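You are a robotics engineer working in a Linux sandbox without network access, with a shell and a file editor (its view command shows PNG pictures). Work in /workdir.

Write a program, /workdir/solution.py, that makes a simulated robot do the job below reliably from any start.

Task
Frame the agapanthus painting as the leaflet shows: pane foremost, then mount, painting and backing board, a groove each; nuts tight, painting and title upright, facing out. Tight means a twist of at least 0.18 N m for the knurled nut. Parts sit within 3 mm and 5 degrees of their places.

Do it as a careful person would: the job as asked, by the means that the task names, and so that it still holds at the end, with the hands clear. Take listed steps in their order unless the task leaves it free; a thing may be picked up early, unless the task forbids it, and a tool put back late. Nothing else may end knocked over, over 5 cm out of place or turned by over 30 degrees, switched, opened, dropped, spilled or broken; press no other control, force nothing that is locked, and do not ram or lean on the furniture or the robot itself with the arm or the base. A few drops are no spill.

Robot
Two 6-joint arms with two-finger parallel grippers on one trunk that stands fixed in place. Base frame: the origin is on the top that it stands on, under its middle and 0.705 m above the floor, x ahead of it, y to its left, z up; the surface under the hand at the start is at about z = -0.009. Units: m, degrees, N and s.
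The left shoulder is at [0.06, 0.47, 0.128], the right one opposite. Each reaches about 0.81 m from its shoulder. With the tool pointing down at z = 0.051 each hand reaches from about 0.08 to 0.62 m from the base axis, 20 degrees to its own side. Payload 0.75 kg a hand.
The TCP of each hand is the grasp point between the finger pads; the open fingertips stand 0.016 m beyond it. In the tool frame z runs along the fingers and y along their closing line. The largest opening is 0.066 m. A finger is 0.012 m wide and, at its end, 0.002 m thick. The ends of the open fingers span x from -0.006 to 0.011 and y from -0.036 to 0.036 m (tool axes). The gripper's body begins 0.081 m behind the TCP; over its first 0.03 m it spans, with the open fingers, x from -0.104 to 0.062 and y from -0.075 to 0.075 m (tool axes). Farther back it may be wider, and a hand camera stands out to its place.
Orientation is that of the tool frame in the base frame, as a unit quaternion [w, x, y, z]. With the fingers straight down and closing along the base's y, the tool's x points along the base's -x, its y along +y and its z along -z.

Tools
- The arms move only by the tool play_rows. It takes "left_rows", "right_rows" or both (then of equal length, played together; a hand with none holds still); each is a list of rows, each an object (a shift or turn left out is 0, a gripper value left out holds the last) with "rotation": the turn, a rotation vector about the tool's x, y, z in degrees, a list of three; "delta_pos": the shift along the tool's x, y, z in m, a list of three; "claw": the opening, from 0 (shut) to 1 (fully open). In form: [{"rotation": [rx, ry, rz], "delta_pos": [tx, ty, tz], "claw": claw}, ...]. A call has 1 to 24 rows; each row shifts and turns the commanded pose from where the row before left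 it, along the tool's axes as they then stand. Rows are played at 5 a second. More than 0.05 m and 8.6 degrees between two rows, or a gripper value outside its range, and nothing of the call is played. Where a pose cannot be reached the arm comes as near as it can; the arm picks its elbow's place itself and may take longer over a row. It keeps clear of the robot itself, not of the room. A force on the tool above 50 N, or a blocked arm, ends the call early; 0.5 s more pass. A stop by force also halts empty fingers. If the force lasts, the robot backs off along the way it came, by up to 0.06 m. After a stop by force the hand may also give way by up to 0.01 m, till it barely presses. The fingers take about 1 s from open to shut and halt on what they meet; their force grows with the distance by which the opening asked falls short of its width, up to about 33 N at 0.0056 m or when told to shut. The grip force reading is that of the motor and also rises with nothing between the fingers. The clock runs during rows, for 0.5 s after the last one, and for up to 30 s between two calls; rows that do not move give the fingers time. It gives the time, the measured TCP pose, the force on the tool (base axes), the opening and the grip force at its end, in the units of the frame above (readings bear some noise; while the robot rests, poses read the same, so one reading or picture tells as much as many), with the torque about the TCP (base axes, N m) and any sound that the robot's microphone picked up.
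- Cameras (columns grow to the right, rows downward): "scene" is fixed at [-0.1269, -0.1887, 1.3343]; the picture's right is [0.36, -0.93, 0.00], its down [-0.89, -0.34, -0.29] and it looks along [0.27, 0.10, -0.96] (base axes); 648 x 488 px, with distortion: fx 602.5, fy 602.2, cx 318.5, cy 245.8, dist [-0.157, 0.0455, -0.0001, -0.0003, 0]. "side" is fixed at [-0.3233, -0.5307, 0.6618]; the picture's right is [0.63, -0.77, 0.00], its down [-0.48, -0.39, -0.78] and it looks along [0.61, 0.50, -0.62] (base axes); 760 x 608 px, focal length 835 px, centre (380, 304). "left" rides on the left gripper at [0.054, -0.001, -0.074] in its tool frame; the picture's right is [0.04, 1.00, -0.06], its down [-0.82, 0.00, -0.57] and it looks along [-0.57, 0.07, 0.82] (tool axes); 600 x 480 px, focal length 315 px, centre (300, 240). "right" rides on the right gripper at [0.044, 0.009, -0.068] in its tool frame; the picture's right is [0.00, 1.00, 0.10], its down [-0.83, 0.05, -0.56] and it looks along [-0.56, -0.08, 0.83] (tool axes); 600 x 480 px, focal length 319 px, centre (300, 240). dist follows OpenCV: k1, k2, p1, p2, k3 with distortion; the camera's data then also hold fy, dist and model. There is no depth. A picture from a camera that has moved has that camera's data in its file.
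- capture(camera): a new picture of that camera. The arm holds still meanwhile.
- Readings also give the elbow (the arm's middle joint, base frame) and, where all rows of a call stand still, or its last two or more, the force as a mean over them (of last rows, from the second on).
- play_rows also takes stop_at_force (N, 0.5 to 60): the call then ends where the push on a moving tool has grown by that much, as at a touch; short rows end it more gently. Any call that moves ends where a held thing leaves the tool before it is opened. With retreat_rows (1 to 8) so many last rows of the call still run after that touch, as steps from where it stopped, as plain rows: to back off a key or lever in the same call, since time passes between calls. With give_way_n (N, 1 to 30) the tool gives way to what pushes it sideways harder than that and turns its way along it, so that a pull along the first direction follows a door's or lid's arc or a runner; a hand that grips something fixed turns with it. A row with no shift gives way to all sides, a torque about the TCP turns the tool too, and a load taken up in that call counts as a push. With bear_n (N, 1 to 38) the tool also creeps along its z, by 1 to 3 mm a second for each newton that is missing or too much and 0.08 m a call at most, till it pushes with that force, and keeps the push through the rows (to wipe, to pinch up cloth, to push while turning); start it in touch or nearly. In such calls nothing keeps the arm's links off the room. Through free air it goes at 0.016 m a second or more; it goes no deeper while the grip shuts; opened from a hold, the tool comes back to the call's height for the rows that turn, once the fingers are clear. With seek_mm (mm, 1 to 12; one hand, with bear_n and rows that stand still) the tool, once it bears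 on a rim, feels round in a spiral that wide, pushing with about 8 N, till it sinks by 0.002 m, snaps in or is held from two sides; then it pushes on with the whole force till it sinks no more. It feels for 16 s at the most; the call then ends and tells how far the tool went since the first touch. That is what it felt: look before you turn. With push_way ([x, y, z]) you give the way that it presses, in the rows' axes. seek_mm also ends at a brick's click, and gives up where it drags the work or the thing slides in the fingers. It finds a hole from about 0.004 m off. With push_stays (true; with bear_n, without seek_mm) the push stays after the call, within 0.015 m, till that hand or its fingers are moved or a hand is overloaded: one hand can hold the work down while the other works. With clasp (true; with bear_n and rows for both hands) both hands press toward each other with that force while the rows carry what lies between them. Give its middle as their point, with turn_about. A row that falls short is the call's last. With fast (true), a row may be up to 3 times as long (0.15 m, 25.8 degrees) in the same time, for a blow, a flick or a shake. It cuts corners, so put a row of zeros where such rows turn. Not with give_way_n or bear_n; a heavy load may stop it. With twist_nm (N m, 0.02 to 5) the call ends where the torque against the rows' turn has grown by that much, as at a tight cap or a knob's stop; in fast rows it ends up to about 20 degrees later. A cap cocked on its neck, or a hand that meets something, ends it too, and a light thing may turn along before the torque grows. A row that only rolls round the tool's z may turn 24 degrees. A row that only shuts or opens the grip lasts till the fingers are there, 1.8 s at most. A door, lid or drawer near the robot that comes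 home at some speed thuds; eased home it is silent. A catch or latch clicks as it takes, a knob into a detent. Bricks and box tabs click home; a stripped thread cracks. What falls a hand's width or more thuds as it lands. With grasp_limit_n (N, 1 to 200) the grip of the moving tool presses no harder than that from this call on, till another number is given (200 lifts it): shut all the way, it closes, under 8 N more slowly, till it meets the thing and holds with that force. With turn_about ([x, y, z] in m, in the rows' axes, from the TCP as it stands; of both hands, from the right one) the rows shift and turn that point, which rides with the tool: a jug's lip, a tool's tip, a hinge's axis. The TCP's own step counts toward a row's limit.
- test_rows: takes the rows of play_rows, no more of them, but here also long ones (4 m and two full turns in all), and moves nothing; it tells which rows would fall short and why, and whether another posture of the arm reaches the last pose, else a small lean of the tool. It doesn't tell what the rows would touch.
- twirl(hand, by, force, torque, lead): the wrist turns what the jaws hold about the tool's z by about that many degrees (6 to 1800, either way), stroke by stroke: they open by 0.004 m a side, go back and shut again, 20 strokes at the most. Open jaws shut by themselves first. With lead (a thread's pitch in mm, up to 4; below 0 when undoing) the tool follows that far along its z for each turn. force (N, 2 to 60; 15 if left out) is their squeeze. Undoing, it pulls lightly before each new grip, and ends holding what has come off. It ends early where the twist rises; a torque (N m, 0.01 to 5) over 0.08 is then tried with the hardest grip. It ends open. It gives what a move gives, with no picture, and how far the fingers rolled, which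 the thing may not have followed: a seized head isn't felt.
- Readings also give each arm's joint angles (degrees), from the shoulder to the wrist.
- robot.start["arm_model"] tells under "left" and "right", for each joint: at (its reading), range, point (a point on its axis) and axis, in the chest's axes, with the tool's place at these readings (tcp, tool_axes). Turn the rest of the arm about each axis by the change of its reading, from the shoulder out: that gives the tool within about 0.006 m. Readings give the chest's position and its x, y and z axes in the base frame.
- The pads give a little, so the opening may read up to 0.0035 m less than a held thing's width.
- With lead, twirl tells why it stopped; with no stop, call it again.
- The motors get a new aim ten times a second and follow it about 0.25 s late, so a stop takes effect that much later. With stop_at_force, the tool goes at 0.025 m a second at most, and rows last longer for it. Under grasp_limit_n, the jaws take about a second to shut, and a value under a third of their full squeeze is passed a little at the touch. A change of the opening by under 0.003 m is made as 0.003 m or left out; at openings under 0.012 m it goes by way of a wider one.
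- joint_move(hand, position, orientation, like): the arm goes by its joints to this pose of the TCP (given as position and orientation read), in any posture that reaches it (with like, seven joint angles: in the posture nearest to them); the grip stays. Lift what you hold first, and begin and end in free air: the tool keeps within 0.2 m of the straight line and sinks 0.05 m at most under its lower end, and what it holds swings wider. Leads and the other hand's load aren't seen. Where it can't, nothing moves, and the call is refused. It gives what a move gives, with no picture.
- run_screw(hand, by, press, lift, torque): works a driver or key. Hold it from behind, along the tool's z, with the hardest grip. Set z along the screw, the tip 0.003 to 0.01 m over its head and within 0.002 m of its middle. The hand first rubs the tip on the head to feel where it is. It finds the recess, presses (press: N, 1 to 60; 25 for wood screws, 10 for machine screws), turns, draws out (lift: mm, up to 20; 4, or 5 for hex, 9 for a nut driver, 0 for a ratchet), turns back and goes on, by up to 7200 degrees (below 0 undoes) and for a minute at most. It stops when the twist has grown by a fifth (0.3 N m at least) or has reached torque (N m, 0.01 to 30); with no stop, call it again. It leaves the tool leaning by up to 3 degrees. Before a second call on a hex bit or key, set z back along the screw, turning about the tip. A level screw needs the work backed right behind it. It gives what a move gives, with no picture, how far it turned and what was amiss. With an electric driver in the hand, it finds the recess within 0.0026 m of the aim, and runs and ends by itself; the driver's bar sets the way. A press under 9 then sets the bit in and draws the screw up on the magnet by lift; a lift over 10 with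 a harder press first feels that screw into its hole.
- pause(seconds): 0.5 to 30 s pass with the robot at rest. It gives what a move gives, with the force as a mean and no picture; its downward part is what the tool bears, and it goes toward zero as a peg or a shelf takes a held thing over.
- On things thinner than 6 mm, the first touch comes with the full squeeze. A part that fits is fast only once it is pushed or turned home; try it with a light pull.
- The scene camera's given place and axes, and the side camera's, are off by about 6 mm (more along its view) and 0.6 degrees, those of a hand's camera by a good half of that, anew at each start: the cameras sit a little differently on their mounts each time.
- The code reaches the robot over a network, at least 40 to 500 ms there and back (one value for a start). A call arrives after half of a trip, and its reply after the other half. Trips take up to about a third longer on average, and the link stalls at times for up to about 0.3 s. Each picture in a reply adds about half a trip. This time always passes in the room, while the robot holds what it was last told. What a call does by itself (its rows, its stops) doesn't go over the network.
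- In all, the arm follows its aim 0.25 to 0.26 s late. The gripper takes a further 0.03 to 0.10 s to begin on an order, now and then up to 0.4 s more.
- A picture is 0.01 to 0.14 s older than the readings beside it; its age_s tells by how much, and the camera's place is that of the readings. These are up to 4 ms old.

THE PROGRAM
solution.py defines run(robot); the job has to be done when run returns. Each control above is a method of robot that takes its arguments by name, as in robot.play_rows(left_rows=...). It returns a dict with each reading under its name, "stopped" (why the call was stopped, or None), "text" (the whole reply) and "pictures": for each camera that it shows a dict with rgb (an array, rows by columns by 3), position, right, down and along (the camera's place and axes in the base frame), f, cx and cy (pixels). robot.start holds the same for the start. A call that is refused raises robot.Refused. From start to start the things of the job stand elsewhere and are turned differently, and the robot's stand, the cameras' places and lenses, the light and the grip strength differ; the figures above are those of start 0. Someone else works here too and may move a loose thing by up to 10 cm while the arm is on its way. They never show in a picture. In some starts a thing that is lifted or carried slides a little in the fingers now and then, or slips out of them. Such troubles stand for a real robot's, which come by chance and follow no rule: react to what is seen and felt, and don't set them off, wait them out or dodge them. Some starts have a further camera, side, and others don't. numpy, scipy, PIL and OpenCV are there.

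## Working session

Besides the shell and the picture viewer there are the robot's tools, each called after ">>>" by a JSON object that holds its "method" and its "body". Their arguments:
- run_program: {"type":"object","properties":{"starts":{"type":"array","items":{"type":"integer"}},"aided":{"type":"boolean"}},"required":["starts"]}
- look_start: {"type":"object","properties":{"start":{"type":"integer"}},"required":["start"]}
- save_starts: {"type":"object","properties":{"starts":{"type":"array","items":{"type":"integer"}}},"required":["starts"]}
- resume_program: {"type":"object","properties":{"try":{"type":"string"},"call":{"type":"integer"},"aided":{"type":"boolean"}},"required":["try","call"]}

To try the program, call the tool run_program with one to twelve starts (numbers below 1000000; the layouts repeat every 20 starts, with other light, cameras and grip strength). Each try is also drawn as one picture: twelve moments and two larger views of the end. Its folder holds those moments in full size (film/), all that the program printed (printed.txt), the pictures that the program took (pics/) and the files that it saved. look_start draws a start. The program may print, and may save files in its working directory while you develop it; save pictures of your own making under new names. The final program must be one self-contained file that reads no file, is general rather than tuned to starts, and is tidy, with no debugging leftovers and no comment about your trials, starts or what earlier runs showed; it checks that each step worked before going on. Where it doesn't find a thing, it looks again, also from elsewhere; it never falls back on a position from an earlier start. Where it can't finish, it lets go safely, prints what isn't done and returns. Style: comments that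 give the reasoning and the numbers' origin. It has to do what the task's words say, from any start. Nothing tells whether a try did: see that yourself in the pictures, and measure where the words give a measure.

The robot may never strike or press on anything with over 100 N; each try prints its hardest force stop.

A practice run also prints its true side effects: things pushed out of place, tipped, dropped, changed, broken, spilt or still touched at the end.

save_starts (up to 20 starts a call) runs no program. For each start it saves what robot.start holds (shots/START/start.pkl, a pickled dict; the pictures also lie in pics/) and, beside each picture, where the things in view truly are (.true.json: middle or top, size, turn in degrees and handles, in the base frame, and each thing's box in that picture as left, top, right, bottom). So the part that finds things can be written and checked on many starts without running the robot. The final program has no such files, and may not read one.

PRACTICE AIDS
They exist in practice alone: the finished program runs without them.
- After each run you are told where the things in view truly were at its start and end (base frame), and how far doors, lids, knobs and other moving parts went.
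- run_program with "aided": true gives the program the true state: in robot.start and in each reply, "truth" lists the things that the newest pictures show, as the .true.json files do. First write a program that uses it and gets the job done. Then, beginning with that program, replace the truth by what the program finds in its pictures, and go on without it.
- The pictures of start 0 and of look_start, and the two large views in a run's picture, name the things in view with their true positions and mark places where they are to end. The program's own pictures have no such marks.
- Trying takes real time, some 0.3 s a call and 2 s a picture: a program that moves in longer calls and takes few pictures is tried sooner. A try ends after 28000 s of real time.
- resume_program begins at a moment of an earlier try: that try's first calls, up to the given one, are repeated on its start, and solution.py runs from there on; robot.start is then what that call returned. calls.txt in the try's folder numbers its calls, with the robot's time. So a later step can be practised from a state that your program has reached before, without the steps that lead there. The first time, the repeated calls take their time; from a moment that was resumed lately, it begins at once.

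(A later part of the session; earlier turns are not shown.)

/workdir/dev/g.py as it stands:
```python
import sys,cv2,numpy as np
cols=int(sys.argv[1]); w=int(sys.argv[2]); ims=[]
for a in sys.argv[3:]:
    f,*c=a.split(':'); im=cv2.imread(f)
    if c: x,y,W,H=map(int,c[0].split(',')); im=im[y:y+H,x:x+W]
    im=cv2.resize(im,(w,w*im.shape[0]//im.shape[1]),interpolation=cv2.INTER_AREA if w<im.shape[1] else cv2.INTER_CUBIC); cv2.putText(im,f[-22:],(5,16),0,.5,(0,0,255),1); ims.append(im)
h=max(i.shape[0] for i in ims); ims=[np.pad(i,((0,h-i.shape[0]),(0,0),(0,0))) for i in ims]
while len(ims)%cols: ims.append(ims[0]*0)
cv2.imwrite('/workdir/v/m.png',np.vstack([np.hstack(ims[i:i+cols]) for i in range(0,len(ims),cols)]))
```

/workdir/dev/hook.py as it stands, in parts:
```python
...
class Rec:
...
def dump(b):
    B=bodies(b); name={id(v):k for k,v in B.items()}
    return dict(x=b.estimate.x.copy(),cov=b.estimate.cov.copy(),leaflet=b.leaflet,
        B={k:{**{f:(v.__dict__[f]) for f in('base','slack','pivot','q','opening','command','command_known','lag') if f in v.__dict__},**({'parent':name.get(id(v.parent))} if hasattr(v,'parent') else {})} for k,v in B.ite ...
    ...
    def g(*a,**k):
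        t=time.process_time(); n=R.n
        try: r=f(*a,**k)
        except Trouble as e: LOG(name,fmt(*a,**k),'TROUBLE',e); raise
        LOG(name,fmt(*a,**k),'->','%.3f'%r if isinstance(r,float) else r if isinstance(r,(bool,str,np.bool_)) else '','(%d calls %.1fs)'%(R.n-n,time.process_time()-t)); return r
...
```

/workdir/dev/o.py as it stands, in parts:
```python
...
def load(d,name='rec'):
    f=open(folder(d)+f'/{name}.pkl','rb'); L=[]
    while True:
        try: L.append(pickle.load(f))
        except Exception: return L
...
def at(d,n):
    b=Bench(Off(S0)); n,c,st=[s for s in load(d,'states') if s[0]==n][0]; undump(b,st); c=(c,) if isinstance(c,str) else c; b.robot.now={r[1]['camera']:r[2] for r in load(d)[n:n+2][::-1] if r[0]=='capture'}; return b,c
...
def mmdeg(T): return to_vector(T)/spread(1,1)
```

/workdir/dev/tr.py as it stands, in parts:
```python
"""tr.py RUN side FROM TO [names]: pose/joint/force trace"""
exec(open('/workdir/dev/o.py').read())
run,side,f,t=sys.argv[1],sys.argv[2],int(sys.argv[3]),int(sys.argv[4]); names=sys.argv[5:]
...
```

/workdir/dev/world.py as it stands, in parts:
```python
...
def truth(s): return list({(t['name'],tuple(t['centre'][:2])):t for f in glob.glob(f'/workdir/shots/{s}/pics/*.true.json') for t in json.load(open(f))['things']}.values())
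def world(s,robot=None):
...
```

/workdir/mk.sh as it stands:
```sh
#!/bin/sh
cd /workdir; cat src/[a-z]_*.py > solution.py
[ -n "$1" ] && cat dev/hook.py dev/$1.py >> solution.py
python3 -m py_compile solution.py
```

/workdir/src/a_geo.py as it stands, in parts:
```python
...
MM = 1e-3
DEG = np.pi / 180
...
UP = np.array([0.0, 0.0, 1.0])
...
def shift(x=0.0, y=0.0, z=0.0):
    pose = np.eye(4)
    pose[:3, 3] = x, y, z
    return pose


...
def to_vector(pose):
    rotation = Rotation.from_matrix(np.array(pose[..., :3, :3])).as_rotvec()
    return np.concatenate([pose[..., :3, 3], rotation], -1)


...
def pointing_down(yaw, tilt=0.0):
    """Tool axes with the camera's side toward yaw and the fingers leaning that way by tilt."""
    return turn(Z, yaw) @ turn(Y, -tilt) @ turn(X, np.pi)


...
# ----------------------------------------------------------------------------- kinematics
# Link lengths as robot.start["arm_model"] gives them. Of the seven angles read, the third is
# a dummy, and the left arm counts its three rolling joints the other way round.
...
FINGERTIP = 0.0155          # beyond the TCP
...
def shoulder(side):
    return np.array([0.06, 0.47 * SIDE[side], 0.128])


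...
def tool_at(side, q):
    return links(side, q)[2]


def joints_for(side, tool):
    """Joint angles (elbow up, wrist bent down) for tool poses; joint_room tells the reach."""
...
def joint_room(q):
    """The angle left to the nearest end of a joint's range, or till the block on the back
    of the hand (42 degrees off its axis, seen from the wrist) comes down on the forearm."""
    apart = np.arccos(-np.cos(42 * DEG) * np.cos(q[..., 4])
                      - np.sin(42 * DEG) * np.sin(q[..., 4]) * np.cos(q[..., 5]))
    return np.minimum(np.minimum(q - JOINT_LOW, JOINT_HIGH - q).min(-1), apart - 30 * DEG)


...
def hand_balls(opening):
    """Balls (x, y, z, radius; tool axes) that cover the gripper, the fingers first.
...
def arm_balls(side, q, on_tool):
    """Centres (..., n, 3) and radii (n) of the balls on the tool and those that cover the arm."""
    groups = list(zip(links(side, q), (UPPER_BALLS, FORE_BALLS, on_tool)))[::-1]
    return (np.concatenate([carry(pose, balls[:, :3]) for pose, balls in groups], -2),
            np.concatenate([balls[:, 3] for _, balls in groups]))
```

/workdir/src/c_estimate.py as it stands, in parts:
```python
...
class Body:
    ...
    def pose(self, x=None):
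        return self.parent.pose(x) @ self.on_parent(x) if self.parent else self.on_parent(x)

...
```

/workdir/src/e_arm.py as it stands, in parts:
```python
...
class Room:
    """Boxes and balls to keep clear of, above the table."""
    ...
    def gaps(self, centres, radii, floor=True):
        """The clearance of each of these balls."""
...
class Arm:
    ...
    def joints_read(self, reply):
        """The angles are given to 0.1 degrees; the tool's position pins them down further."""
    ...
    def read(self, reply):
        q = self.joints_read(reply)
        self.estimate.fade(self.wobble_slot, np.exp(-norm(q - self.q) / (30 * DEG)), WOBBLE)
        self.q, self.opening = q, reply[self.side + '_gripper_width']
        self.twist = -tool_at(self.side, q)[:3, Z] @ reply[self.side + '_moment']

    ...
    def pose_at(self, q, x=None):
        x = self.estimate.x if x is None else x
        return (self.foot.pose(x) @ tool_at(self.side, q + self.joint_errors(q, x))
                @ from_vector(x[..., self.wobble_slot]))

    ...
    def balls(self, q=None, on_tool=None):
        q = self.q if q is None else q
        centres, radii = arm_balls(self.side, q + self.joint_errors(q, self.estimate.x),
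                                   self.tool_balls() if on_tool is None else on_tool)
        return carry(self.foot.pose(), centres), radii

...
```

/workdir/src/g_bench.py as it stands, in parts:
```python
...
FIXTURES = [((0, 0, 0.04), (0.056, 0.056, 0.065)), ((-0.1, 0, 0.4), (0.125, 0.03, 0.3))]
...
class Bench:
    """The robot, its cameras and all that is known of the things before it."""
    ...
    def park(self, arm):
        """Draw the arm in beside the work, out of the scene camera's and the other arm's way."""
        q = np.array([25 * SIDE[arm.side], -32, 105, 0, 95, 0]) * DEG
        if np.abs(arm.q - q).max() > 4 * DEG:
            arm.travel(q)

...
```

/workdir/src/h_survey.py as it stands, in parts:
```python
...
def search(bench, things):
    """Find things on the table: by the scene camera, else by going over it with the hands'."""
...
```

```bash
cd /workdir && cat > /tmp/a.py <<'E'
exec(open('/workdir/dev/o.py').read())
L=load('027_start48')
for i in (897,899,907): print(L[i][2]['text'][:420]); print()
print([ (j['at'],j['range']) for j in L[0][2]['arm_model']['right']['joints']] if 'joints' in L[0][2]['arm_model']['right'] else L[0][2]['arm_model']['right'])
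import re,collections
C=collections.Counter()
for r in ('41','45','48','49'):
    for n,kw,o in load('027_start'+r)[1:]:
        if n!='capture': C[re.sub(r'[-\d.]+','#',o['text'].split('\n')[0])[:150]]+=1
for k,v in C.most_common(): print(v,k)
E
OMP_NUM_THREADS=1 python3 /tmp/a.py; python3 dev/g.py 2 700 runs/027_start48/o898.jpg runs/027_start48/o910.jpg:500,300,700,560
```

```text
clock: 1800.1
left_position: [0.2585, 0.5633, 0.3067]
left_orientation: [0.102, -0.214, 0.971, 0.022]
left_ft_force: [4.5, 1.2, 3.3]
left_mean force: [4.03, 1.32, 2.79]
left_moment: [0.03, -0.23, 0.03]
left_gripper_width: 0.0655
left_grip_force: 0.0
left_joint angles: [-25.2, -32.1, 0.0, 105.0, 0.1, 95.1, -0.3]
left_elbow: [-0.0391, 0.424, 0.4141]
right_position: [0.1508, -0.2963, 0.0505]
right_orientation: [0.354, -

clock: 1802.3
left_position: [0.2585, 0.5633, 0.3067]
left_orientation: [0.102, -0.214, 0.971, 0.022]
left_ft_force: [3.9, 0.9, 2.1]
left_moment: [0.06, -0.2, -0.02]
left_gripper_width: 0.0655
left_grip_force: 0.1
left_joint angles: [-25.2, -32.1, 0.0, 105.0, 0.1, 95.1, -0.3]
left_elbow: [-0.0391, 0.424, 0.4141]
right_position: [0.1503, -0.2967, 0.042]
right_orientation: [0.354, -0.033, 0.935, 0.017]
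right_ft_force: 

clock: 1816.6
left_position: [0.2585, 0.5633, 0.3067]
left_orientation: [0.102, -0.214, 0.971, 0.022]
left_ft_force: [4.4, 1.5, 3.3]
left_moment: [0.03, -0.21, -0.04]
left_gripper_width: 0.0655
left_grip_force: 0.0
left_joint angles: [-25.2, -32.1, 0.0, 105.0, 0.1, 95.1, -0.3]
left_elbow: [-0.0391, 0.424, 0.4141]
right_position: [0.1509, -0.2953, 0.0386]
right_orientation: [0.353, -0.044, 0.934, 0.012]
right_ft_force

{'at': [10.02, -21.7, 0.0, 91.73, -0.15, 110.63, 9.91], 'range': [[-175.0, 175.0], [-104.0, 70.0], [0.0, 0.0], [2.0, 178.0], [-175.0, 175.0], [-105.0, 126.0], [-175.0, 175.0]], 'point': [[0.06, -0.47, -0.048], [0.06, -0.47, 0.0], [0.06, -0.47, 0.0], [0.0052, -0.4797, 0.3008], [0.1903, -0.447, 0.3691], [0.2829, -0.4306, 0.4032], [0.2818, -0.4311, 0.2985]], 'axis': [[0.0, 0.0, 1.0], [-0.1741, 0.9847, 0.0], [0.0, 0.0, 0.0], [-0.1741, 0.9847, 0.0], [0.9255, 0.1636, 0.3415], [-0.1732, 0.9849, -0.0024], [-0.011, -0.0044, -0.9999]], 'slides': [False, False, False, False, False, False, False], 'tcp': [0.2808, -0.4315, 0.2035], 'tool_axes': [[-0.9999, -0.0003, 0.0102], [-0.0003, 1.0, -0.0044], [-0.0102, -0.0044, -0.9999]]}
2546 clock: #
```

View /workdir/v/m.png

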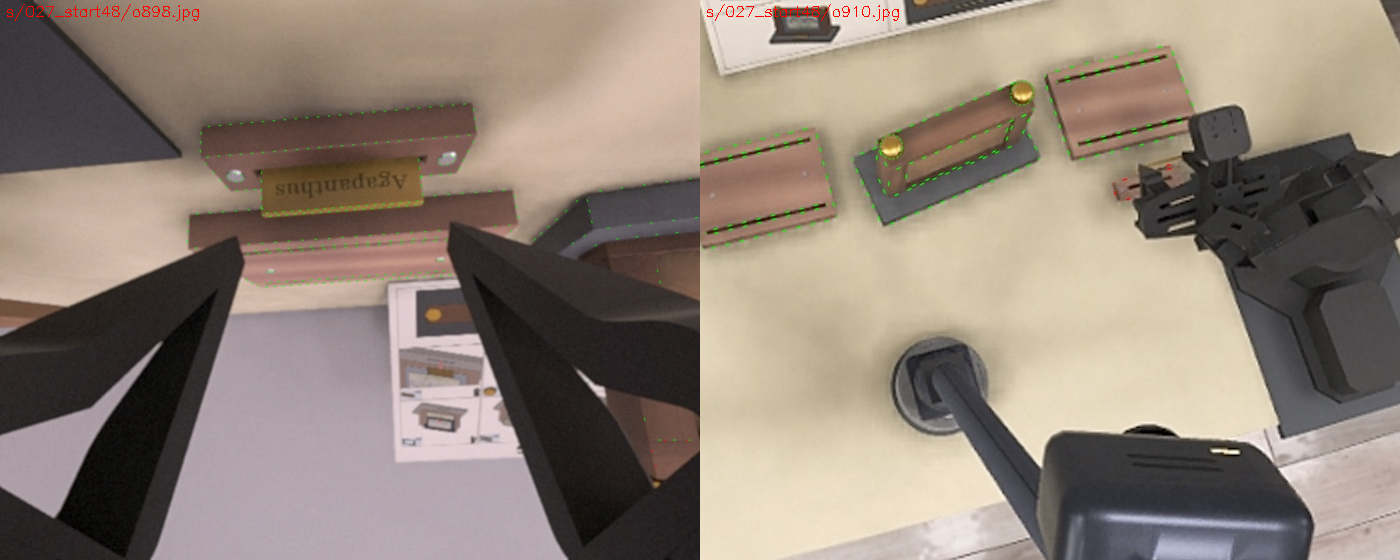

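```bash
cd /workdir && cat > dev/t_x.py <<'E'

def run(robot):
    q=np.delete(robot.start['right_joint angles'],2)*DEG if 'right_joint angles' in robot.start else None
    T=tool_at('right',q)
    d=(T[:3,:3].T@[0,0,-.005]).tolist()
    r=robot.test_rows(right_rows=[{'delta_pos':d}]*6)
    print(r.keys()); print(r['text'][:900])
E
./mk.sh t_x
```

```text
(no output)
```

>>> {"method": "resume_program", "body": {"try": "027_start48", "call": 897, "aided": true}}

```text
start 48: the program ran to its end; ended at 1801 s after 1 calls; force stops 0; side effects: the hand isn't clear of frame title; picture: runs/028_start48/film.png
truly, at the start (base frame, m): standing frame middle [0.311, -0.055, 0.074], turned 110.0 degrees; acrylic pane middle [0.314, -0.309, 0.052], turned -90.0 degrees; blue window mount middle [0.234, -0.308, 0.052], turned -90.0 degrees; agapanthus painting middle [0.321, 0.146, 0.052], turned -90.0 degrees; backing board middle [0.233, 0.146, 0.052], turned -90.0 degrees; top rail middle [0.054, -0.125, 0.006], turned -3.0 degrees; title plate middle [0.167, -0.308, 0.013], turned -90.0 degrees; knurled nut middle [0.2, -0.117, 0.006], turned 110.0 degrees; knurled nut middle [0.08, -0.176, 0.006], turned 60.0 degrees
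truly, at the end (base frame, m): standing frame middle [0.256, -0.079, 0.074], turned 99.0 degrees; acrylic pane middle [0.263, -0.077, 0.078], turned -81.0 degrees; blue window mount middle [0.256, -0.078, 0.078], turned 99.0 degrees; agapanthus painting middle [0.25, -0.079, 0.078], turned 99.0 degrees; backing board middle [0.244, -0.081, 0.078], turned -81.0 degrees; top rail middle [0.253, -0.079, 0.132], turned 99.0 degrees; title plate middle [0.167, -0.308, 0.013], turned -90.0 degrees; knurled nut middle [0.241, -0.004, 0.149], turned -39.0 degrees; knurled nut middle [0.266, -0.155, 0.149], turned -82.0 degrees; framing leaflet middle [0.523, -0.057, 0.117], turned -90.0 degrees
dict_keys(['stopped', 'text', 'right hand would fall short', 'truth', 'pictures'])
right hand would fall short: row 6 (row 6: the arm would meet the robot's body; short by 0.005 m and 0.0 degrees; no clear posture reaches the last pose from here; it does with the tool turned by [-11.0, 0.0, -10.0] degrees about the base axes)
```

```bash
cd /workdir && cat > /tmp/a.py <<'E'
exec(open('/workdir/dev/o.py').read())
L=load('027_start48'); b,c=at('027_start48',898); a=b.arms['right']
for i in (899,902,907):
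    q=a.joints_read(L[i][2]); cs,rs=a.balls(q,hand_balls(.066))
    room=Room([(shift(*m),h) for m,h in FIXTURES],[],-1); g=room.gaps(cs,rs)
    for k in np.argsort(g)[:3]: print(i,k,(cs[k]-shoulder('right'))/MM,rs[k]/MM,'gap %.0f'%(g[k]/MM),'axis dist %.0f'%(norm((cs[k]-shoulder('right'))[:2])/MM))
    room=b.room(without=[b.things['title']]); g=room.gaps(cs,rs); print('   all',[(k,round(g[k]/MM,1)) for k in np.argsort(g)[:4]])
    print('   title in hand',mmdeg(inv(b.things['title'].pose())@a.pose_at(q)@shift(z=FINGERTIP))[:3])
E
OMP_NUM_THREADS=1 python3 /tmp/a.py; ls runs/028_start48 runs/028_start48/film
```

```text
899 3 [103.91 130.93 -98.59] 3.5 gap 24 axis dist 167
899 7 [ 97.77 129.44 -93.36] 4.5 gap 25 axis dist 162
899 1 [109.07 130.91 -93.86] 3.5 gap 28 axis dist 170
   all [(np.int64(3), np.float64(16.2)), (np.int64(2), np.float64(16.3)), (np.int64(7), np.float64(20.4)), (np.int64(6), np.float64(20.6))]
   title in hand [ 0.57  2.1  28.74]
902 3 [105.22 133.28 -99.71] 3.5 gap 25 axis dist 170
902 7 [ 99.09 131.74 -94.48] 4.5 gap 26 axis dist 165
902 11 [ 91.99 129.7  -87.44] 6.0 gap 29 axis dist 159
   all [(np.int64(2), np.float64(15.0)), (np.int64(3), np.float64(15.1)), (np.int64(6), np.float64(19.2)), (np.int64(7), np.float64(19.3))]
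   title in hand [-1.86  3.06 27.5 ]
907 3 [ 105.23  132.13 -101.24] 3.5 gap 24 axis dist 169
907 7 [ 99.12 130.62 -95.98] 4.5 gap 24 axis dist 164
907 11 [ 92.05 128.62 -88.89] 6.0 gap 27 axis dist 158
   all [(np.int64(2), np.float64(12.5)), (np.int64(3), np.float64(13.6)), (np.int64(6), np.float64(16.7)), (np.int64(0), np.float64(17.2))]
   title in hand [-0.77  2.81 25.48]
runs/028_start48:
calls.txt
film
film.png
log.txt
printed.txt
solution.py
states.pkl

runs/028_start48/film:
00_0s.png
01_66s.png
02_107s.png
03_177s.png
04_296s.png
05_419s.png
06_651s.png
07_855s.png
08_1056s.png
09_1301s.png
10_1522s.png
11_1801s.png
```

View /workdir/runs/028_start48/film.png

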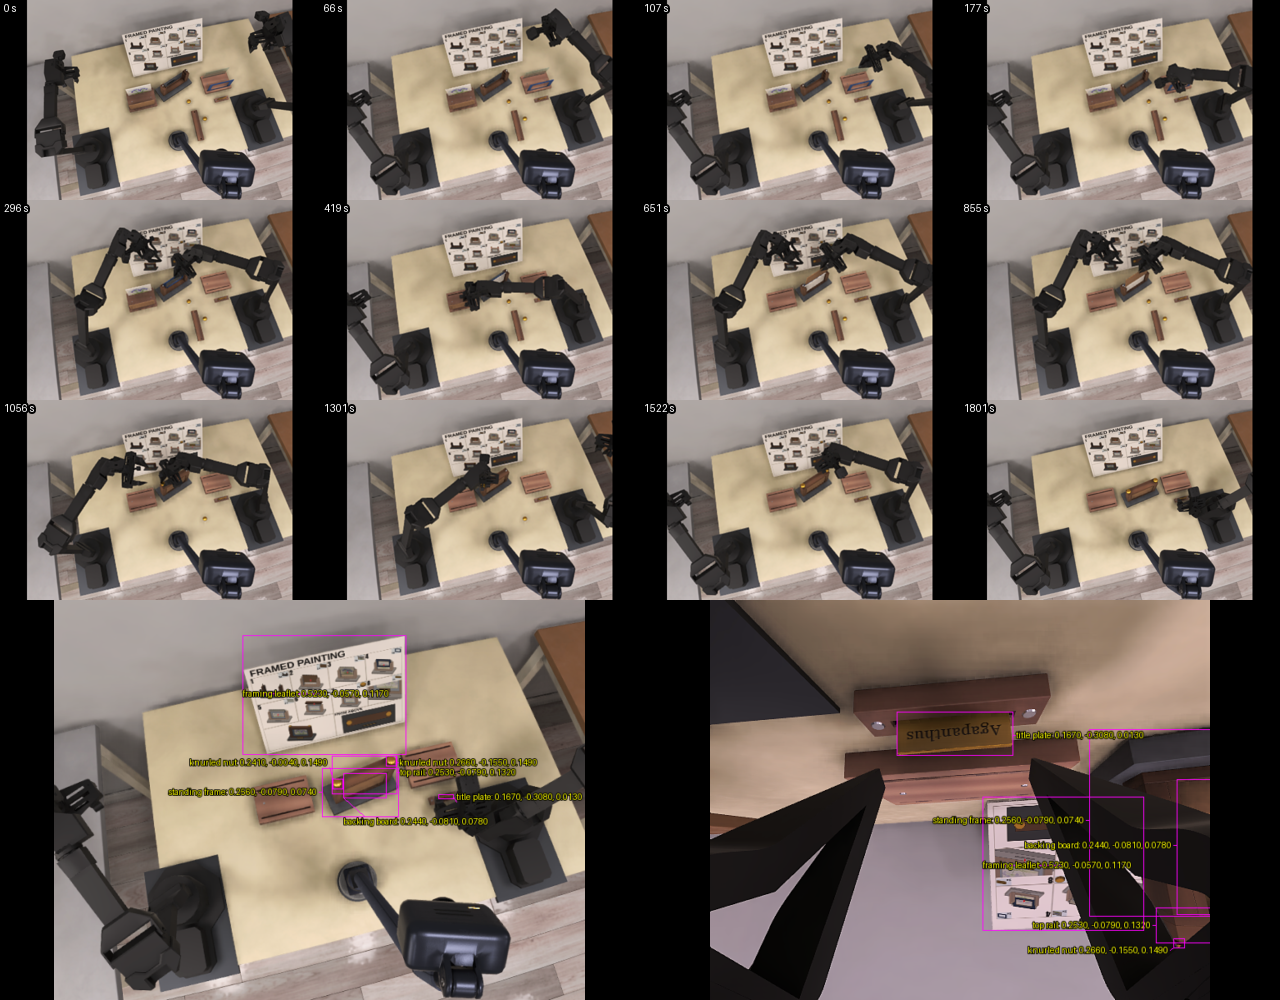

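```bash
cd /workdir && cat > dev/t_x.py <<'E'

def run(robot):
    import re
    global R
    R=Rec(robot); b=Bench(R); a=b.arms['right']; b.park(a); rnd=np.random.default_rng(1); out=[]
    q0=a.command.copy()
    while len(out)<160:
        ang=rnd.uniform(20,100)*DEG; r=rnd.uniform(.16,.27); z=rnd.uniform(.02,.05)
        d=np.array([np.cos(ang),np.sin(ang),0]); p=shoulder('right')*[1,1,0]+r*d+z*UP
        O=pointing_down(rnd.uniform(-180,180)*DEG,rnd.uniform(-55,55)*DEG)
        way=d*rnd.uniform(0,1)+UP*rnd.uniform(0,1); way/=norm(way)
        Ts=np.array([shift(*p+way*s)@O for s in np.linspace(.06,-.03,19)])
        qs=joints_for('right',Ts)
        if joint_room(qs[:14]).min()<0 or np.abs(np.diff(qs,axis=0)).max()>.3: continue
        T=np.concatenate([tool_at('right',np.linspace(q0,qs[0],6)[:-1]),Ts])
        st=to_vector(inv(T[:-1])@T[1:])
        try: t=robot.test_rows(right_rows=[{'delta_pos':s[:3].tolist(),'rotation':(s[3:]/DEG).tolist()} for s in st])['text']
        except robot.Refused as e: t='REF '+str(e)
        out.append((qs,t))
    pickle.dump(out,open('probe.pkl','wb'))
E
./mk.sh t_x
```

```text
(no output)
```

>>> {"method": "run_program", "body": {"starts": [48], "aided": true}}

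```text
start 48: the program ran to its end; ended at 51 s after 162 calls; force stops 0; side effects: none; picture: runs/029_start48/film.png
truly, at the start (base frame, m): standing frame middle [0.311, -0.055, 0.074], turned 110.0 degrees; acrylic pane middle [0.314, -0.309, 0.052], turned -90.0 degrees; blue window mount middle [0.234, -0.308, 0.052], turned -90.0 degrees; agapanthus painting middle [0.321, 0.146, 0.052], turned -90.0 degrees; backing board middle [0.233, 0.146, 0.052], turned -90.0 degrees; top rail middle [0.054, -0.125, 0.006], turned -3.0 degrees; title plate middle [0.167, -0.308, 0.013], turned -90.0 degrees; knurled nut middle [0.2, -0.117, 0.006], turned 110.0 degrees; knurled nut middle [0.08, -0.176, 0.006], turned 60.0 degrees
truly, at the end (base frame, m): standing frame middle [0.311, -0.055, 0.074], turned 110.0 degrees; acrylic pane middle [0.314, -0.309, 0.052], turned -90.0 degrees; blue window mount middle [0.234, -0.308, 0.052], turned -90.0 degrees; agapanthus painting middle [0.321, 0.146, 0.052], turned -90.0 degrees; backing board middle [0.233, 0.146, 0.052], turned -90.0 degrees; top rail middle [0.054, -0.125, 0.006], turned -3.0 degrees; title plate middle [0.167, -0.308, 0.013], turned -90.0 degrees; knurled nut middle [0.2, -0.117, 0.006], turned 110.0 degrees; knurled nut middle [0.08, -0.176, 0.006], turned 60.0 degrees
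```

```bash
cd /workdir && cat > /tmp/a.py <<'E'
exec(open('/workdir/dev/o.py').read())
import re,collections
P=pickle.load(open('runs/029_start48/probe.pkl','rb'))
C=collections.Counter(re.sub(r'[-\d.]+','#',t)[:110] for q,t in P)
for k,v in C.most_common(6): print(v,k)
room=Room([(shift(*m),h) for m,h in FIXTURES],[],-1)
np.set_printoptions(precision=0)
rows=[]
for qs,t in P:
    m=re.search(r'rows? (\d+)',t)
    if not m: continue
    k=int(m.group(1))-5
    if k<1: continue
    q=qs[k]; cs,rs=arm_balls('right',q,hand_balls(.066)); g=room.gaps(cs,rs); j=g.argmin()
    rel=cs-shoulder('right'); n=len(hand_balls(.066)); ax=norm(rel[:n,:2],axis=1)-rs[:n]; j2=ax.argmin()
    rows.append((g[j],'%s gap %.0f b%d | axis %.0f b%d %s | %s'%(q/DEG,g[j]/MM,j,ax[j2]/MM,j2,rel[j2]/MM,re.search(r': ([a-z][^;:]*);',t).group(1)[-25:])))
for g,s in sorted(rows)[::-1][:45]: print(' '.join(s.split()))
print(len(rows))
E
OMP_NUM_THREADS=1 python3 /tmp/a.py
```

```text
118 every row is in reach
8 right hand would fall short: row # (row #: the arm would meet the robot's body; short by # m and # degrees; no
6 right hand would fall short: row #, #, #, #, # (row #: the arm would meet the robot's body; short by # m and #
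5 right hand would fall short: row #, #, #, # (row #: the arm would meet the robot's body; short by # m and # de
4 right hand would fall short: row #, # (row #: the arm would meet the robot's body; short by # m and # degrees;
4 right hand would fall short: row #, #, # (row #: the arm would meet the robot's body; short by # m and # degre
[ 89. -18. 154. -9. 26. -160.] gap 39 b31 | axis 94 b31 [ -9. 128. -25.] | uld meet the robot's body
[117. -8. 157. -56. 63. 146.] gap 36 b24 | axis 93 b24 [ 17. 119. -25.] | uld meet the robot's body
[102. -25. 154. -17. 51. -89.] gap 35 b28 | axis 91 b28 [ 10. 118. 2.] | uld meet the robot's body
[ 52. -26. 163. 46. 45. -109.] gap 30 b34 | axis 86 b35 [ 78. 101. 78.] | uld meet the robot's body
[ 57. -19. 158. -32. 38. -88.] gap 29 b28 | axis 108 b28 [115. 73. -27.] | uld meet the robot's body
[ 76. -14. 155. 22. 38. 85.] gap 28 b17 | axis 105 b24 [ -5. 132. -37.] | uld meet the robot's body
[ 7. -2. 153. 57. 65. -149.] gap 27 b28 | axis 108 b28 [107. 84. -28.] | uld meet the robot's body
[ 60. -21. 156. 32. 52. -117.] gap 27 b28 | axis 83 b28 [ 15. 110. -12.] | uld meet the robot's body
[ 8. -29. 158. 18. 42. -62.] gap 26 b28 | axis 99 b35 [139. 20. 102.] | uld meet the robot's body
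[ 49. -5. 153. 41. 67. 30.] gap 25 b24 | axis 87 b24 [ 41. 108. -27.] | uld meet the robot's body
[ -3. -22. 154. 30. 53. -113.] gap 24 b28 | axis 90 b28 [112. 35. -4.] | uld meet the robot's body
[ 24. -23. 151. 2. 52. 82.] gap 24 b24 | axis 93 b24 [112. 47. 2.] | uld meet the robot's body
[ 45. -6. 153. 44. 69. -150.] gap 23 b28 | axis 85 b28 [ 40. 106. -21.] | uld meet the robot's body
[100. -12. 158. -49. 46. -50.] gap 22 b16 | axis 97 b28 [ 39. 119. -38.] | uld meet the robot's body
[ 82. -19. 150. 16. 57. 51.] gap 22 b3 | axis 97 b24 [ 15. 124. -4.] | uld meet the robot's body
[ 97. -33. 163. -13. 40. 47.] gap 22 b7 | axis 76 b35 [-15. 117. 93.] | uld meet the robot's body
[ 98. -10. 152. -20. 46. 128.] gap 22 b13 | axis 104 b24 [-12. 132. -37.] | uld meet the robot's body
[ 34. 5. 148. 42. 70. 23.] gap 21 b21 | axis 105 b24 [ 83. 103. -43.] | uld meet the robot's body
[ 75. -17. 159. -45. 40. 112.] gap 20 b15 | axis 106 b24 [ 93. 97. -30.] | uld meet the robot's body
[100. -13. 160. -68. 29. -65.] gap 20 b31 | axis 109 b31 [-41. 137. -69.] | uld meet the robot's body
[ 94. -20. 154. 3. 45. 98.] gap 19 b5 | axis 91 b24 [-21. 117. -20.] | uld meet the robot's body
[123. -4. 148. -28. 60. -31.] gap 17 b8 | axis 109 b28 [-64. 121. -36.] | uld meet the robot's body
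[ 50. -18. 154. -25. 48. 110.] gap 16 b24 | axis 95 b24 [101. 69. -16.] | uld meet the robot's body
[ 52. -23. 152. 8. 51. 88.] gap 16 b1 | axis 92 b24 [ 63. 103. -2.] | uld meet the robot's body
[120. -20. 157. -30. 42. -83.] gap 15 b31 | axis 102 b28 [-16. 129. -21.] | uld meet the robot's body
[ 6. -13. 153. 26. 49. -126.] gap 15 b4 | axis 95 b28 [117. 35. -30.] | uld meet the robot's body
[ 69. -25. 153. -1. 52. -114.] gap 15 b0 | axis 90 b28 [ 64. 100. 0.] | uld meet the robot's body
[ 87. -18. 161. -53. 49. 127.] gap 14 b24 | axis 93 b24 [ 75. 94. -24.] | uld meet the robot's body
[ 51. -5. 149. -28. 53. 141.] gap 13 b15 | axis 112 b24 [100. 98. -40.] | uld meet the robot's body
[ 88. -22. 155. -29. 54. 117.] gap 12 b3 | axis 83 b24 [ 41. 103. -7.] | uld meet the robot's body
[ 63. -10. 152. 3. 31. 163.] gap 10 b31 | axis 87 b31 [ 71. 98. -33.] | uld meet the robot's body
[ 84. -10. 153. -40. 55. -44.] gap 10 b4 | axis 100 b28 [ 58. 115. -27.] | uld meet the robot's body
[125. 4. 144. -27. 70. -21.] gap 10 b0 | axis 114 b18 [-33. 121. -74.] | uld meet the robot's body
[ 88. -12. 155. -41. 54. -48.] gap 9 b0 | axis 96 b28 [ 52. 112. -25.] | uld meet the robot's body
[ 25. -23. 159. 24. 39. 101.] gap 7 b5 | axis 97 b31 [131. 9. -26.] | uld meet the robot's body
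[ 54. -12. 161. 66. 32. 58.] gap 7 b31 | axis 107 b35 [ 89. 120. 47.] | uld meet the robot's body
[ 88. -22. 153. -4. 53. 148.] gap 4 b31 | axis 73 b31 [53. 93. 17.] | uld meet the robot's body
[ 41. -15. 149. 9. 54. 40.] gap 3 b3 | axis 118 b24 [123. 78. -12.] | uld meet the robot's body
[119. 2. 144. -20. 67. -19.] gap 2 b2 | axis 113 b2 [ -18. 116. -117.] | uld meet the robot's body
[ 38. 9. 142. 19. 67. 14.] gap -8 b13 | axis 110 b3 [ 64. 93. -134.] | uld meet the robot's body
[ 34. -21. 158. -7. 32. -156.] gap -21 b31 | axis 59 b31 [ 63. 68. -25.] | uld meet the robot's body
[ 33. -23. 158. -8. 32. -157.] gap -21 b31 | axis 60 b31 [ 68. 65. -21.] | uld meet the robot's body
42
```

```bash
cd /workdir && ls shots | tr '\n' ' '; cat dev/world.py; cat dev/plan_all.py
```

```text
0 1 10 11 12 13 14 15 16 17 18 19 2 3 4 5 6 7 8 9 """benches built from the truth"""
exec(open('/workdir/dev/o.py').read())
KEY={'frame':'standing','rail':'rail','first nut':'nut','second nut':'nut','pane':'pane','mount':'mount','painting':'painting','backing board':'backing','title':'title'}
def truth(s): return list({(t['name'],tuple(t['centre'][:2])):t for f in glob.glob(f'/workdir/shots/{s}/pics/*.true.json') for t in json.load(open(f))['things']}.values())
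def world(s,robot=None):
    b=Bench(robot or Off(pickle.load(open(f'/workdir/shots/{s}/start.pkl','rb')))); T=truth(s); e=b.estimate
    g=lambda n:[t for t in T if KEY.get(n,n) in t['name']]
    F=g('frame')[0]; z=F['foot_top_z'][0]; b.table.base=shift(z=z); e.x[e.size_slot]=F['size'][0]/.22-1,F['size'][2]/.1612-1; e.cov*=1e-4
    def put(n,c,yaw): t=b.things[n]; t.parent=b.table; t.base=shift(c[0],c[1],0)@turn(Z,yaw*DEG); return t
    for n in('frame','rail'): put(n,g(n)[0]['centre'],g(n)[0]['yaw'])
    for n,t in zip(NUTS,g('nut')): put(n,t['centre'],0)
    def stand(n,r,y,z): t=b.things[n]; t.parent=r; t.base=e.scaled((0,y,z))
    t=g('title')[0]; stand('title',put('holder',t['centre'],t['yaw']),0,HOLDER_FLOOR)
    S=sorted(SHEETS,key=lambda n:-g(n)[0]['centre'][1])
    for r,ns in zip(RACKS,(S[:2],S[2:])):
        ns.sort(key=lambda n:g(n)[0]['centre'][0]); R=put(r,np.mean([g(n)[0]['centre'] for n in ns],0),t['yaw'])
        for n,y in zip(ns,both(RACK_SLOT_Y)): stand(n,R,y,RACK_FLOOR)
    if g('leaflet'):
        L=g('leaflet')[0]; b.leaflet=shift(*L['centre'][:2],z)@turn(Z,L['yaw']*DEG)@shift(y=-L['size'][1]/2)
    else: b.leaflet=shift(max(t.middle()[0]+(.12 if t is b.frame else .05) for t in b.known()),0,z)@turn(Z,-np.pi/2)
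    return b
def seat_it(b,t,seat): t.parent=seat.stand; t.base=inv(seat.stand.pose())@seat.pose()
def top(b,title='',k=900):
    im=np.full((int(.75*k),int(1.1*k),3),255,np.uint8)
    px=lambda p:(int((.55-p[1])*k),int((.68-p[0])*k))
    for pose,half in [(shift(*m),np.array(h)) for m,h in FIXTURES[:4]]+b.boxes():
        c=carry(pose,np.array(list(itertools.product((-1,1),repeat=3)))*half)
        cv2.polylines(im,[cv2.convexHull(np.array([px(p) for p in c]))],True,(90,90,90),1)
    cv2.circle(im,px(b.frame.at(0,TITLE_Y,0)[:3,3]),4,(0,0,255),-1)
    for s in SIDE:
        for r in (.5,.55,.6): cv2.circle(im,px(shoulder(s)),int(r*k),(255,180,180),1)
    cv2.putText(im,title,(10,30),0,1,(0,0,0),2); return im
exec(open('/workdir/dev/world.py').read())
def P(T): return '(%.0f %.0f %.0f)'%(T[0,3]/MM,T[1,3]/MM,heading(T)/DEG)
def one(s):
    b=world(s); out=['%2d %s'%(s,P(b.frame.pose()))]; t0=time.process_time()
    def do(n,end=0):
        t=b.things[n]; seats=frame_seats(b.frame,n,end)
        for i in range(3):
            o=outlook(b,t,seats)
            if o>=(EASY if i==0 else WORKABLE+.1): break
            d=drag_plan(b,t,seats)
            if not d: out.append('NODRAG%.1f'%o); break
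            b.frame.base=inv(b.table.pose())@d[2][-1]; out.append('DRAG%.1f%s%s'%(o,d[0].side[0],P(d[2][-1])))
        p=Plan(b,t,seats)
        if p.ease<WORKABLE and n in LOOSE:
            r=relay_plan(b,t,seats)
            if r: seat_it(b,t,r.seat); out.append('RELAY%s%.1f%s'%(r.arm.side[0],r.ease,P(t.pose()))); p=Plan(b,t,seats)
        out.append('%s:%s%.1f%s'%(n[:3],p.arm.side[0],p.ease,'!!!' if p.ease<WORKABLE else '')); seat_it(b,t,p.seat)
    for n in SHEETS+('rail',): do(n)
    ends=max(((1,-1),(-1,1)),key=lambda es:sum(np.clip(Plan(b,b.things[n],frame_seats(b.frame,n,e)).ease,0,1) for n,e in zip(NUTS,es)))
    for n,e in sorted(zip(NUTS,ends),key=lambda p:-ease_of_taking(b,b.things[p[0]]).max()): do(n,e)
    do('title'); return ' '.join(out)+' %.0fs'%(time.process_time()-t0)
import multiprocessing as mp
for l in mp.Pool(2).imap(one,[int(a) for a in sys.argv[1:]] or range(20)): print(l,flush=True)
```

>>> {"method": "save_starts", "body": {"starts": [100,101,102,103,104,105,106,107,108,109,110,111,112,113,114,115,116,117,118,119]}}

```text
shots/100: start.pkl, pics/000_scene.true.json, pics/000_right.true.json, pics/000_left.true.json, pics/000_side.true.json
shots/101: start.pkl, pics/000_scene.true.json, pics/000_right.true.json, pics/000_left.true.json, pics/000_side.true.json
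shots/102: start.pkl, pics/000_scene.true.json, pics/000_right.true.json, pics/000_left.true.json, pics/000_side.true.json
shots/103: start.pkl, pics/000_scene.true.json, pics/000_right.true.json, pics/000_left.true.json, pics/000_side.true.json
shots/104: start.pkl, pics/000_scene.true.json, pics/000_right.true.json, pics/000_left.true.json, pics/000_side.true.json
shots/105: start.pkl, pics/000_scene.true.json, pics/000_right.true.json, pics/000_left.true.json, pics/000_side.true.json
shots/106: start.pkl, pics/000_scene.true.json, pics/000_right.true.json, pics/000_left.true.json, pics/000_side.true.json
shots/107: start.pkl, pics/000_scene.true.json, pics/000_right.true.json, pics/000_left.true.json, pics/000_side.true.json
shots/108: start.pkl, pics/000_scene.true.json, pics/000_right.true.json, pics/000_left.true.json, pics/000_side.true.json
shots/109: start.pkl, pics/000_scene.true.json, pics/000_right.true.json, pics/000_left.true.json, pics/000_side.true.json
shots/110: start.pkl, pics/000_scene.true.json, pics/000_right.true.json, pics/000_left.true.json, pics/000_side.true.json
shots/111: start.pkl, pics/000_scene.true.json, pics/000_right.true.json, pics/000_left.true.json, pics/000_side.true.json
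shots/112: start.pkl, pics/000_scene.true.json, pics/000_right.true.json, pics/000_left.true.json, pics/000_side.true.json
shots/113: start.pkl, pics/000_scene.true.json, pics/000_right.true.json, pics/000_left.true.json, pics/000_side.true.json
shots/114: start.pkl, pics/000_scene.true.json, pics/000_right.true.json, pics/000_left.true.json, pics/000_side.true.json
shots/115: start.pkl, pics/000_scene.true.json, pics/000_right.true.json, pics/000_left.true.json, pics/000_side.true.json
shots/116: start.pkl, pics/000_scene.true.json, pics/000_right.true.json, pics/000_left.true.json, pics/000_side.true.json
shots/117: start.pkl, pics/000_scene.true.json, pics/000_right.true.json, pics/000_left.true.json, pics/000_side.true.json
shots/118: start.pkl, pics/000_scene.true.json, pics/000_right.true.json, pics/000_left.true.json, pics/000_side.true.json
shots/119: start.pkl, pics/000_scene.true.json, pics/000_right.true.json, pics/000_left.true.json, pics/000_side.true.json
```

>>> {"method": "save_starts", "body": {"starts": [120,121,122,123,124,125,126,127,128,129,130,131,132,133,134,135,136,137,138,139]}}

```text
shots/120: start.pkl, pics/000_scene.true.json, pics/000_right.true.json, pics/000_left.true.json, pics/000_side.true.json
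shots/121: start.pkl, pics/000_scene.true.json, pics/000_right.true.json, pics/000_left.true.json, pics/000_side.true.json
shots/122: start.pkl, pics/000_scene.true.json, pics/000_right.true.json, pics/000_left.true.json, pics/000_side.true.json
shots/123: start.pkl, pics/000_scene.true.json, pics/000_right.true.json, pics/000_left.true.json, pics/000_side.true.json
shots/124: start.pkl, pics/000_scene.true.json, pics/000_right.true.json, pics/000_left.true.json, pics/000_side.true.json
shots/125: start.pkl, pics/000_scene.true.json, pics/000_right.true.json, pics/000_left.true.json, pics/000_side.true.json
shots/126: start.pkl, pics/000_scene.true.json, pics/000_right.true.json, pics/000_left.true.json, pics/000_side.true.json
shots/127: start.pkl, pics/000_scene.true.json, pics/000_right.true.json, pics/000_left.true.json, pics/000_side.true.json
shots/128: start.pkl, pics/000_scene.true.json, pics/000_right.true.json, pics/000_left.true.json, pics/000_side.true.json
shots/129: start.pkl, pics/000_scene.true.json, pics/000_right.true.json, pics/000_left.true.json, pics/000_side.true.json
shots/130: start.pkl, pics/000_scene.true.json, pics/000_right.true.json, pics/000_left.true.json, pics/000_side.true.json
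shots/131: start.pkl, pics/000_scene.true.json, pics/000_right.true.json, pics/000_left.true.json, pics/000_side.true.json
shots/132: start.pkl, pics/000_scene.true.json, pics/000_right.true.json, pics/000_left.true.json, pics/000_side.true.json
shots/133: start.pkl, pics/000_scene.true.json, pics/000_right.true.json, pics/000_left.true.json, pics/000_side.true.json
shots/134: start.pkl, pics/000_scene.true.json, pics/000_right.true.json, pics/000_left.true.json, pics/000_side.true.json
shots/135: start.pkl, pics/000_scene.true.json, pics/000_right.true.json, pics/000_left.true.json, pics/000_side.true.json
shots/136: start.pkl, pics/000_scene.true.json, pics/000_right.true.json, pics/000_left.true.json, pics/000_side.true.json
shots/137: start.pkl, pics/000_scene.true.json, pics/000_right.true.json, pics/000_left.true.json, pics/000_side.true.json
shots/138: start.pkl, pics/000_scene.true.json, pics/000_right.true.json, pics/000_left.true.json, pics/000_side.true.json
shots/139: start.pkl, pics/000_scene.true.json, pics/000_right.true.json, pics/000_left.true.json, pics/000_side.true.json
```

```bash
cd /workdir && cat > /tmp/a.py <<'E'
exec(open('/workdir/dev/world.py').read())
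for l in range(20):
    out=[]
    for s in (l,100+l,120+l):
        T=truth(s); g=lambda n:[t for t in T if n in t['name']]
        F=g('standing'); t=g('title')
        odd=[(x['name'][:5],x['tilt']) for x in T if x['tilt']>8 and 'leaf' not in x['name']]
        out.append('F(%s) T(%s) P%s%s'%(' '.join('%.0f %.0f %.0f s%.2f/%.2f'%(f['centre'][0]/MM,f['centre'][1]/MM,f['yaw'],f['size'][0]/.22,f['size'][2]/.1612) for f in F[:1]),' '.join('%.0f %.0f %.0f'%(f['centre'][0]/MM,f['centre'][1]/MM,f['yaw']) for f in t[:1]),' '.join('%.0f'%f['yaw'] for f in g('painting')[:1]),odd or ''))
    print(l,' | '.join(out))
E
OMP_NUM_THREADS=1 python3 /tmp/a.py
```

```text
0 F(329 5 -89 s0.94/1.00) T(194 -234 -91) P-91 | F(329 5 -89 s0.94/1.00) T(193 -234 -91) P-91 | F(329 5 -89 s0.94/1.00) T(194 -234 -91) P-91
1 F(402 23 -90 s0.98/1.11) T(247 -212 -97) P-97 | F(402 23 -90 s0.98/1.11) T(247 -212 -97) P-97 | F(402 23 -90 s0.98/1.11) T(247 -212 -97) P-97
2 F(404 57 -72 s0.98/0.96) T(267 -172 -89) P-89 | F(404 57 -72 s0.98/0.96) T(267 -172 -89) P-89 | F(404 57 -72 s0.98/0.96) T(267 -172 -89) P-89
3 F(285 52 -122 s0.97/1.00) T(144 -164 -92) P-92 | F(285 52 -122 s0.97/1.00) T(144 -164 -92) P-92 | F(285 52 -122 s0.97/1.00) T(144 -164 -92) P-92
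4 F(452 135 -78 s1.04/0.97) T(298 -105 -85) P-85 | F(452 135 -78 s1.04/0.97) T(298 -105 -85) P-85 | F(452 136 -78 s1.04/0.97) T(298 -105 -85) P-85
5 F(301 18 83 s0.97/0.91) T(167 -183 -96) P-96 | F(301 18 83 s0.97/0.91) T(167 -183 -96) P-96 | F(301 18 83 s0.97/0.91) T(167 -183 -96) P-96
6 F(189 148 -180 s0.97/0.96) T(201 -170 -90) P-90 | F(189 148 -180 s0.97/0.96) T(201 -170 -90) P-90 | F(189 148 -180 s0.97/0.96) T(201 -170 -90) P-90
7 F(367 34 66 s0.97/0.87) T(232 -176 -92) P-92 | F(367 34 66 s0.97/0.87) T(232 -176 -92) P-92 | F(367 34 66 s0.97/0.87) T(232 -176 -92) P-92
8 F(311 -55 110 s0.93/0.95) T(167 -308 -90) P-90 | F(311 -55 110 s0.93/0.95) T(167 -308 -90) P-90 | F(311 -55 110 s0.93/0.95) T(167 -308 -90) P-90
9 F(351 26 -96 s1.00/1.03) T(257 -210 -87) P-87 | F(351 25 -96 s1.00/1.03) T(257 -210 -87) P-87 | F(351 26 -96 s1.00/1.03) T(257 -210 -87) P-87
10 F(386 -2 -104 s0.97/1.09) T(206 -225 -91) P-91 | F(386 -2 -103 s0.97/1.09) T(206 -225 -91) P-91 | F(386 -2 -104 s0.97/1.09) T(206 -225 -91) P-91
11 F(420 30 -85 s1.00/1.07) T(265 -205 -85) P-85 | F(420 30 -85 s1.00/1.07) T(265 -205 -85) P-85 | F(420 30 -85 s1.00/1.07) T(265 -205 -85) P-85
12 F(342 33 -92 s0.95/0.91) T(148 -175 -96) P-96 | F(342 33 -92 s0.95/0.91) T(148 -175 -96) P-96 | F(342 33 -92 s0.95/0.91) T(149 -175 -96) P-96
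13 F(389 49 63 s0.95/0.93) T(253 -166 -85) P-85 | F(389 49 63 s0.95/0.93) T(253 -166 -85) P-85 | F(389 49 63 s0.95/0.93) T(253 -166 -85) P-85
14 F(276 73 -89 s0.93/0.89) T(181 -157 -88) P-88 | F(276 73 -89 s0.93/0.89) T(181 -157 -88) P-88 | F(276 73 -89 s0.93/0.89) T(181 -157 -88) P-88
15 F(389 117 -112 s1.00/0.96) T(155 -115 -94) P-94 | F(389 117 -112 s1.00/0.96) T(155 -115 -94) P-94 | F(389 117 -112 s1.00/0.96) T(155 -115 -94) P-94
16 F(329 43 -93 s0.99/0.92) T(179 -165 -96) P-96 | F(329 43 -93 s0.99/0.92) T(179 -165 -96) P-96 | F(329 43 -93 s0.99/0.92) T(179 -165 -96) P-96
17 F(172 185 -106 s0.92/0.90) T(271 -114 -85) P-85 | F(172 185 -106 s0.92/0.90) T(271 -114 -85) P-85 | F(172 185 -106 s0.92/0.90) T(271 -114 -85) P-85
18 F(423 111 -107 s0.98/0.93) T(255 -167 -92) P-92 | F(423 111 -107 s0.98/0.93) T(255 -167 -92) P-92 | F(423 111 -107 s0.98/0.93) T(255 -167 -92) P-92
19 F(411 86 -121 s1.03/0.97) T(271 -159 -84) P-84 | F(411 86 -121 s1.03/0.97) T(271 -159 -84) P-84 | F(411 86 -121 s1.03/0.97) T(271 -159 -84) P-84
```

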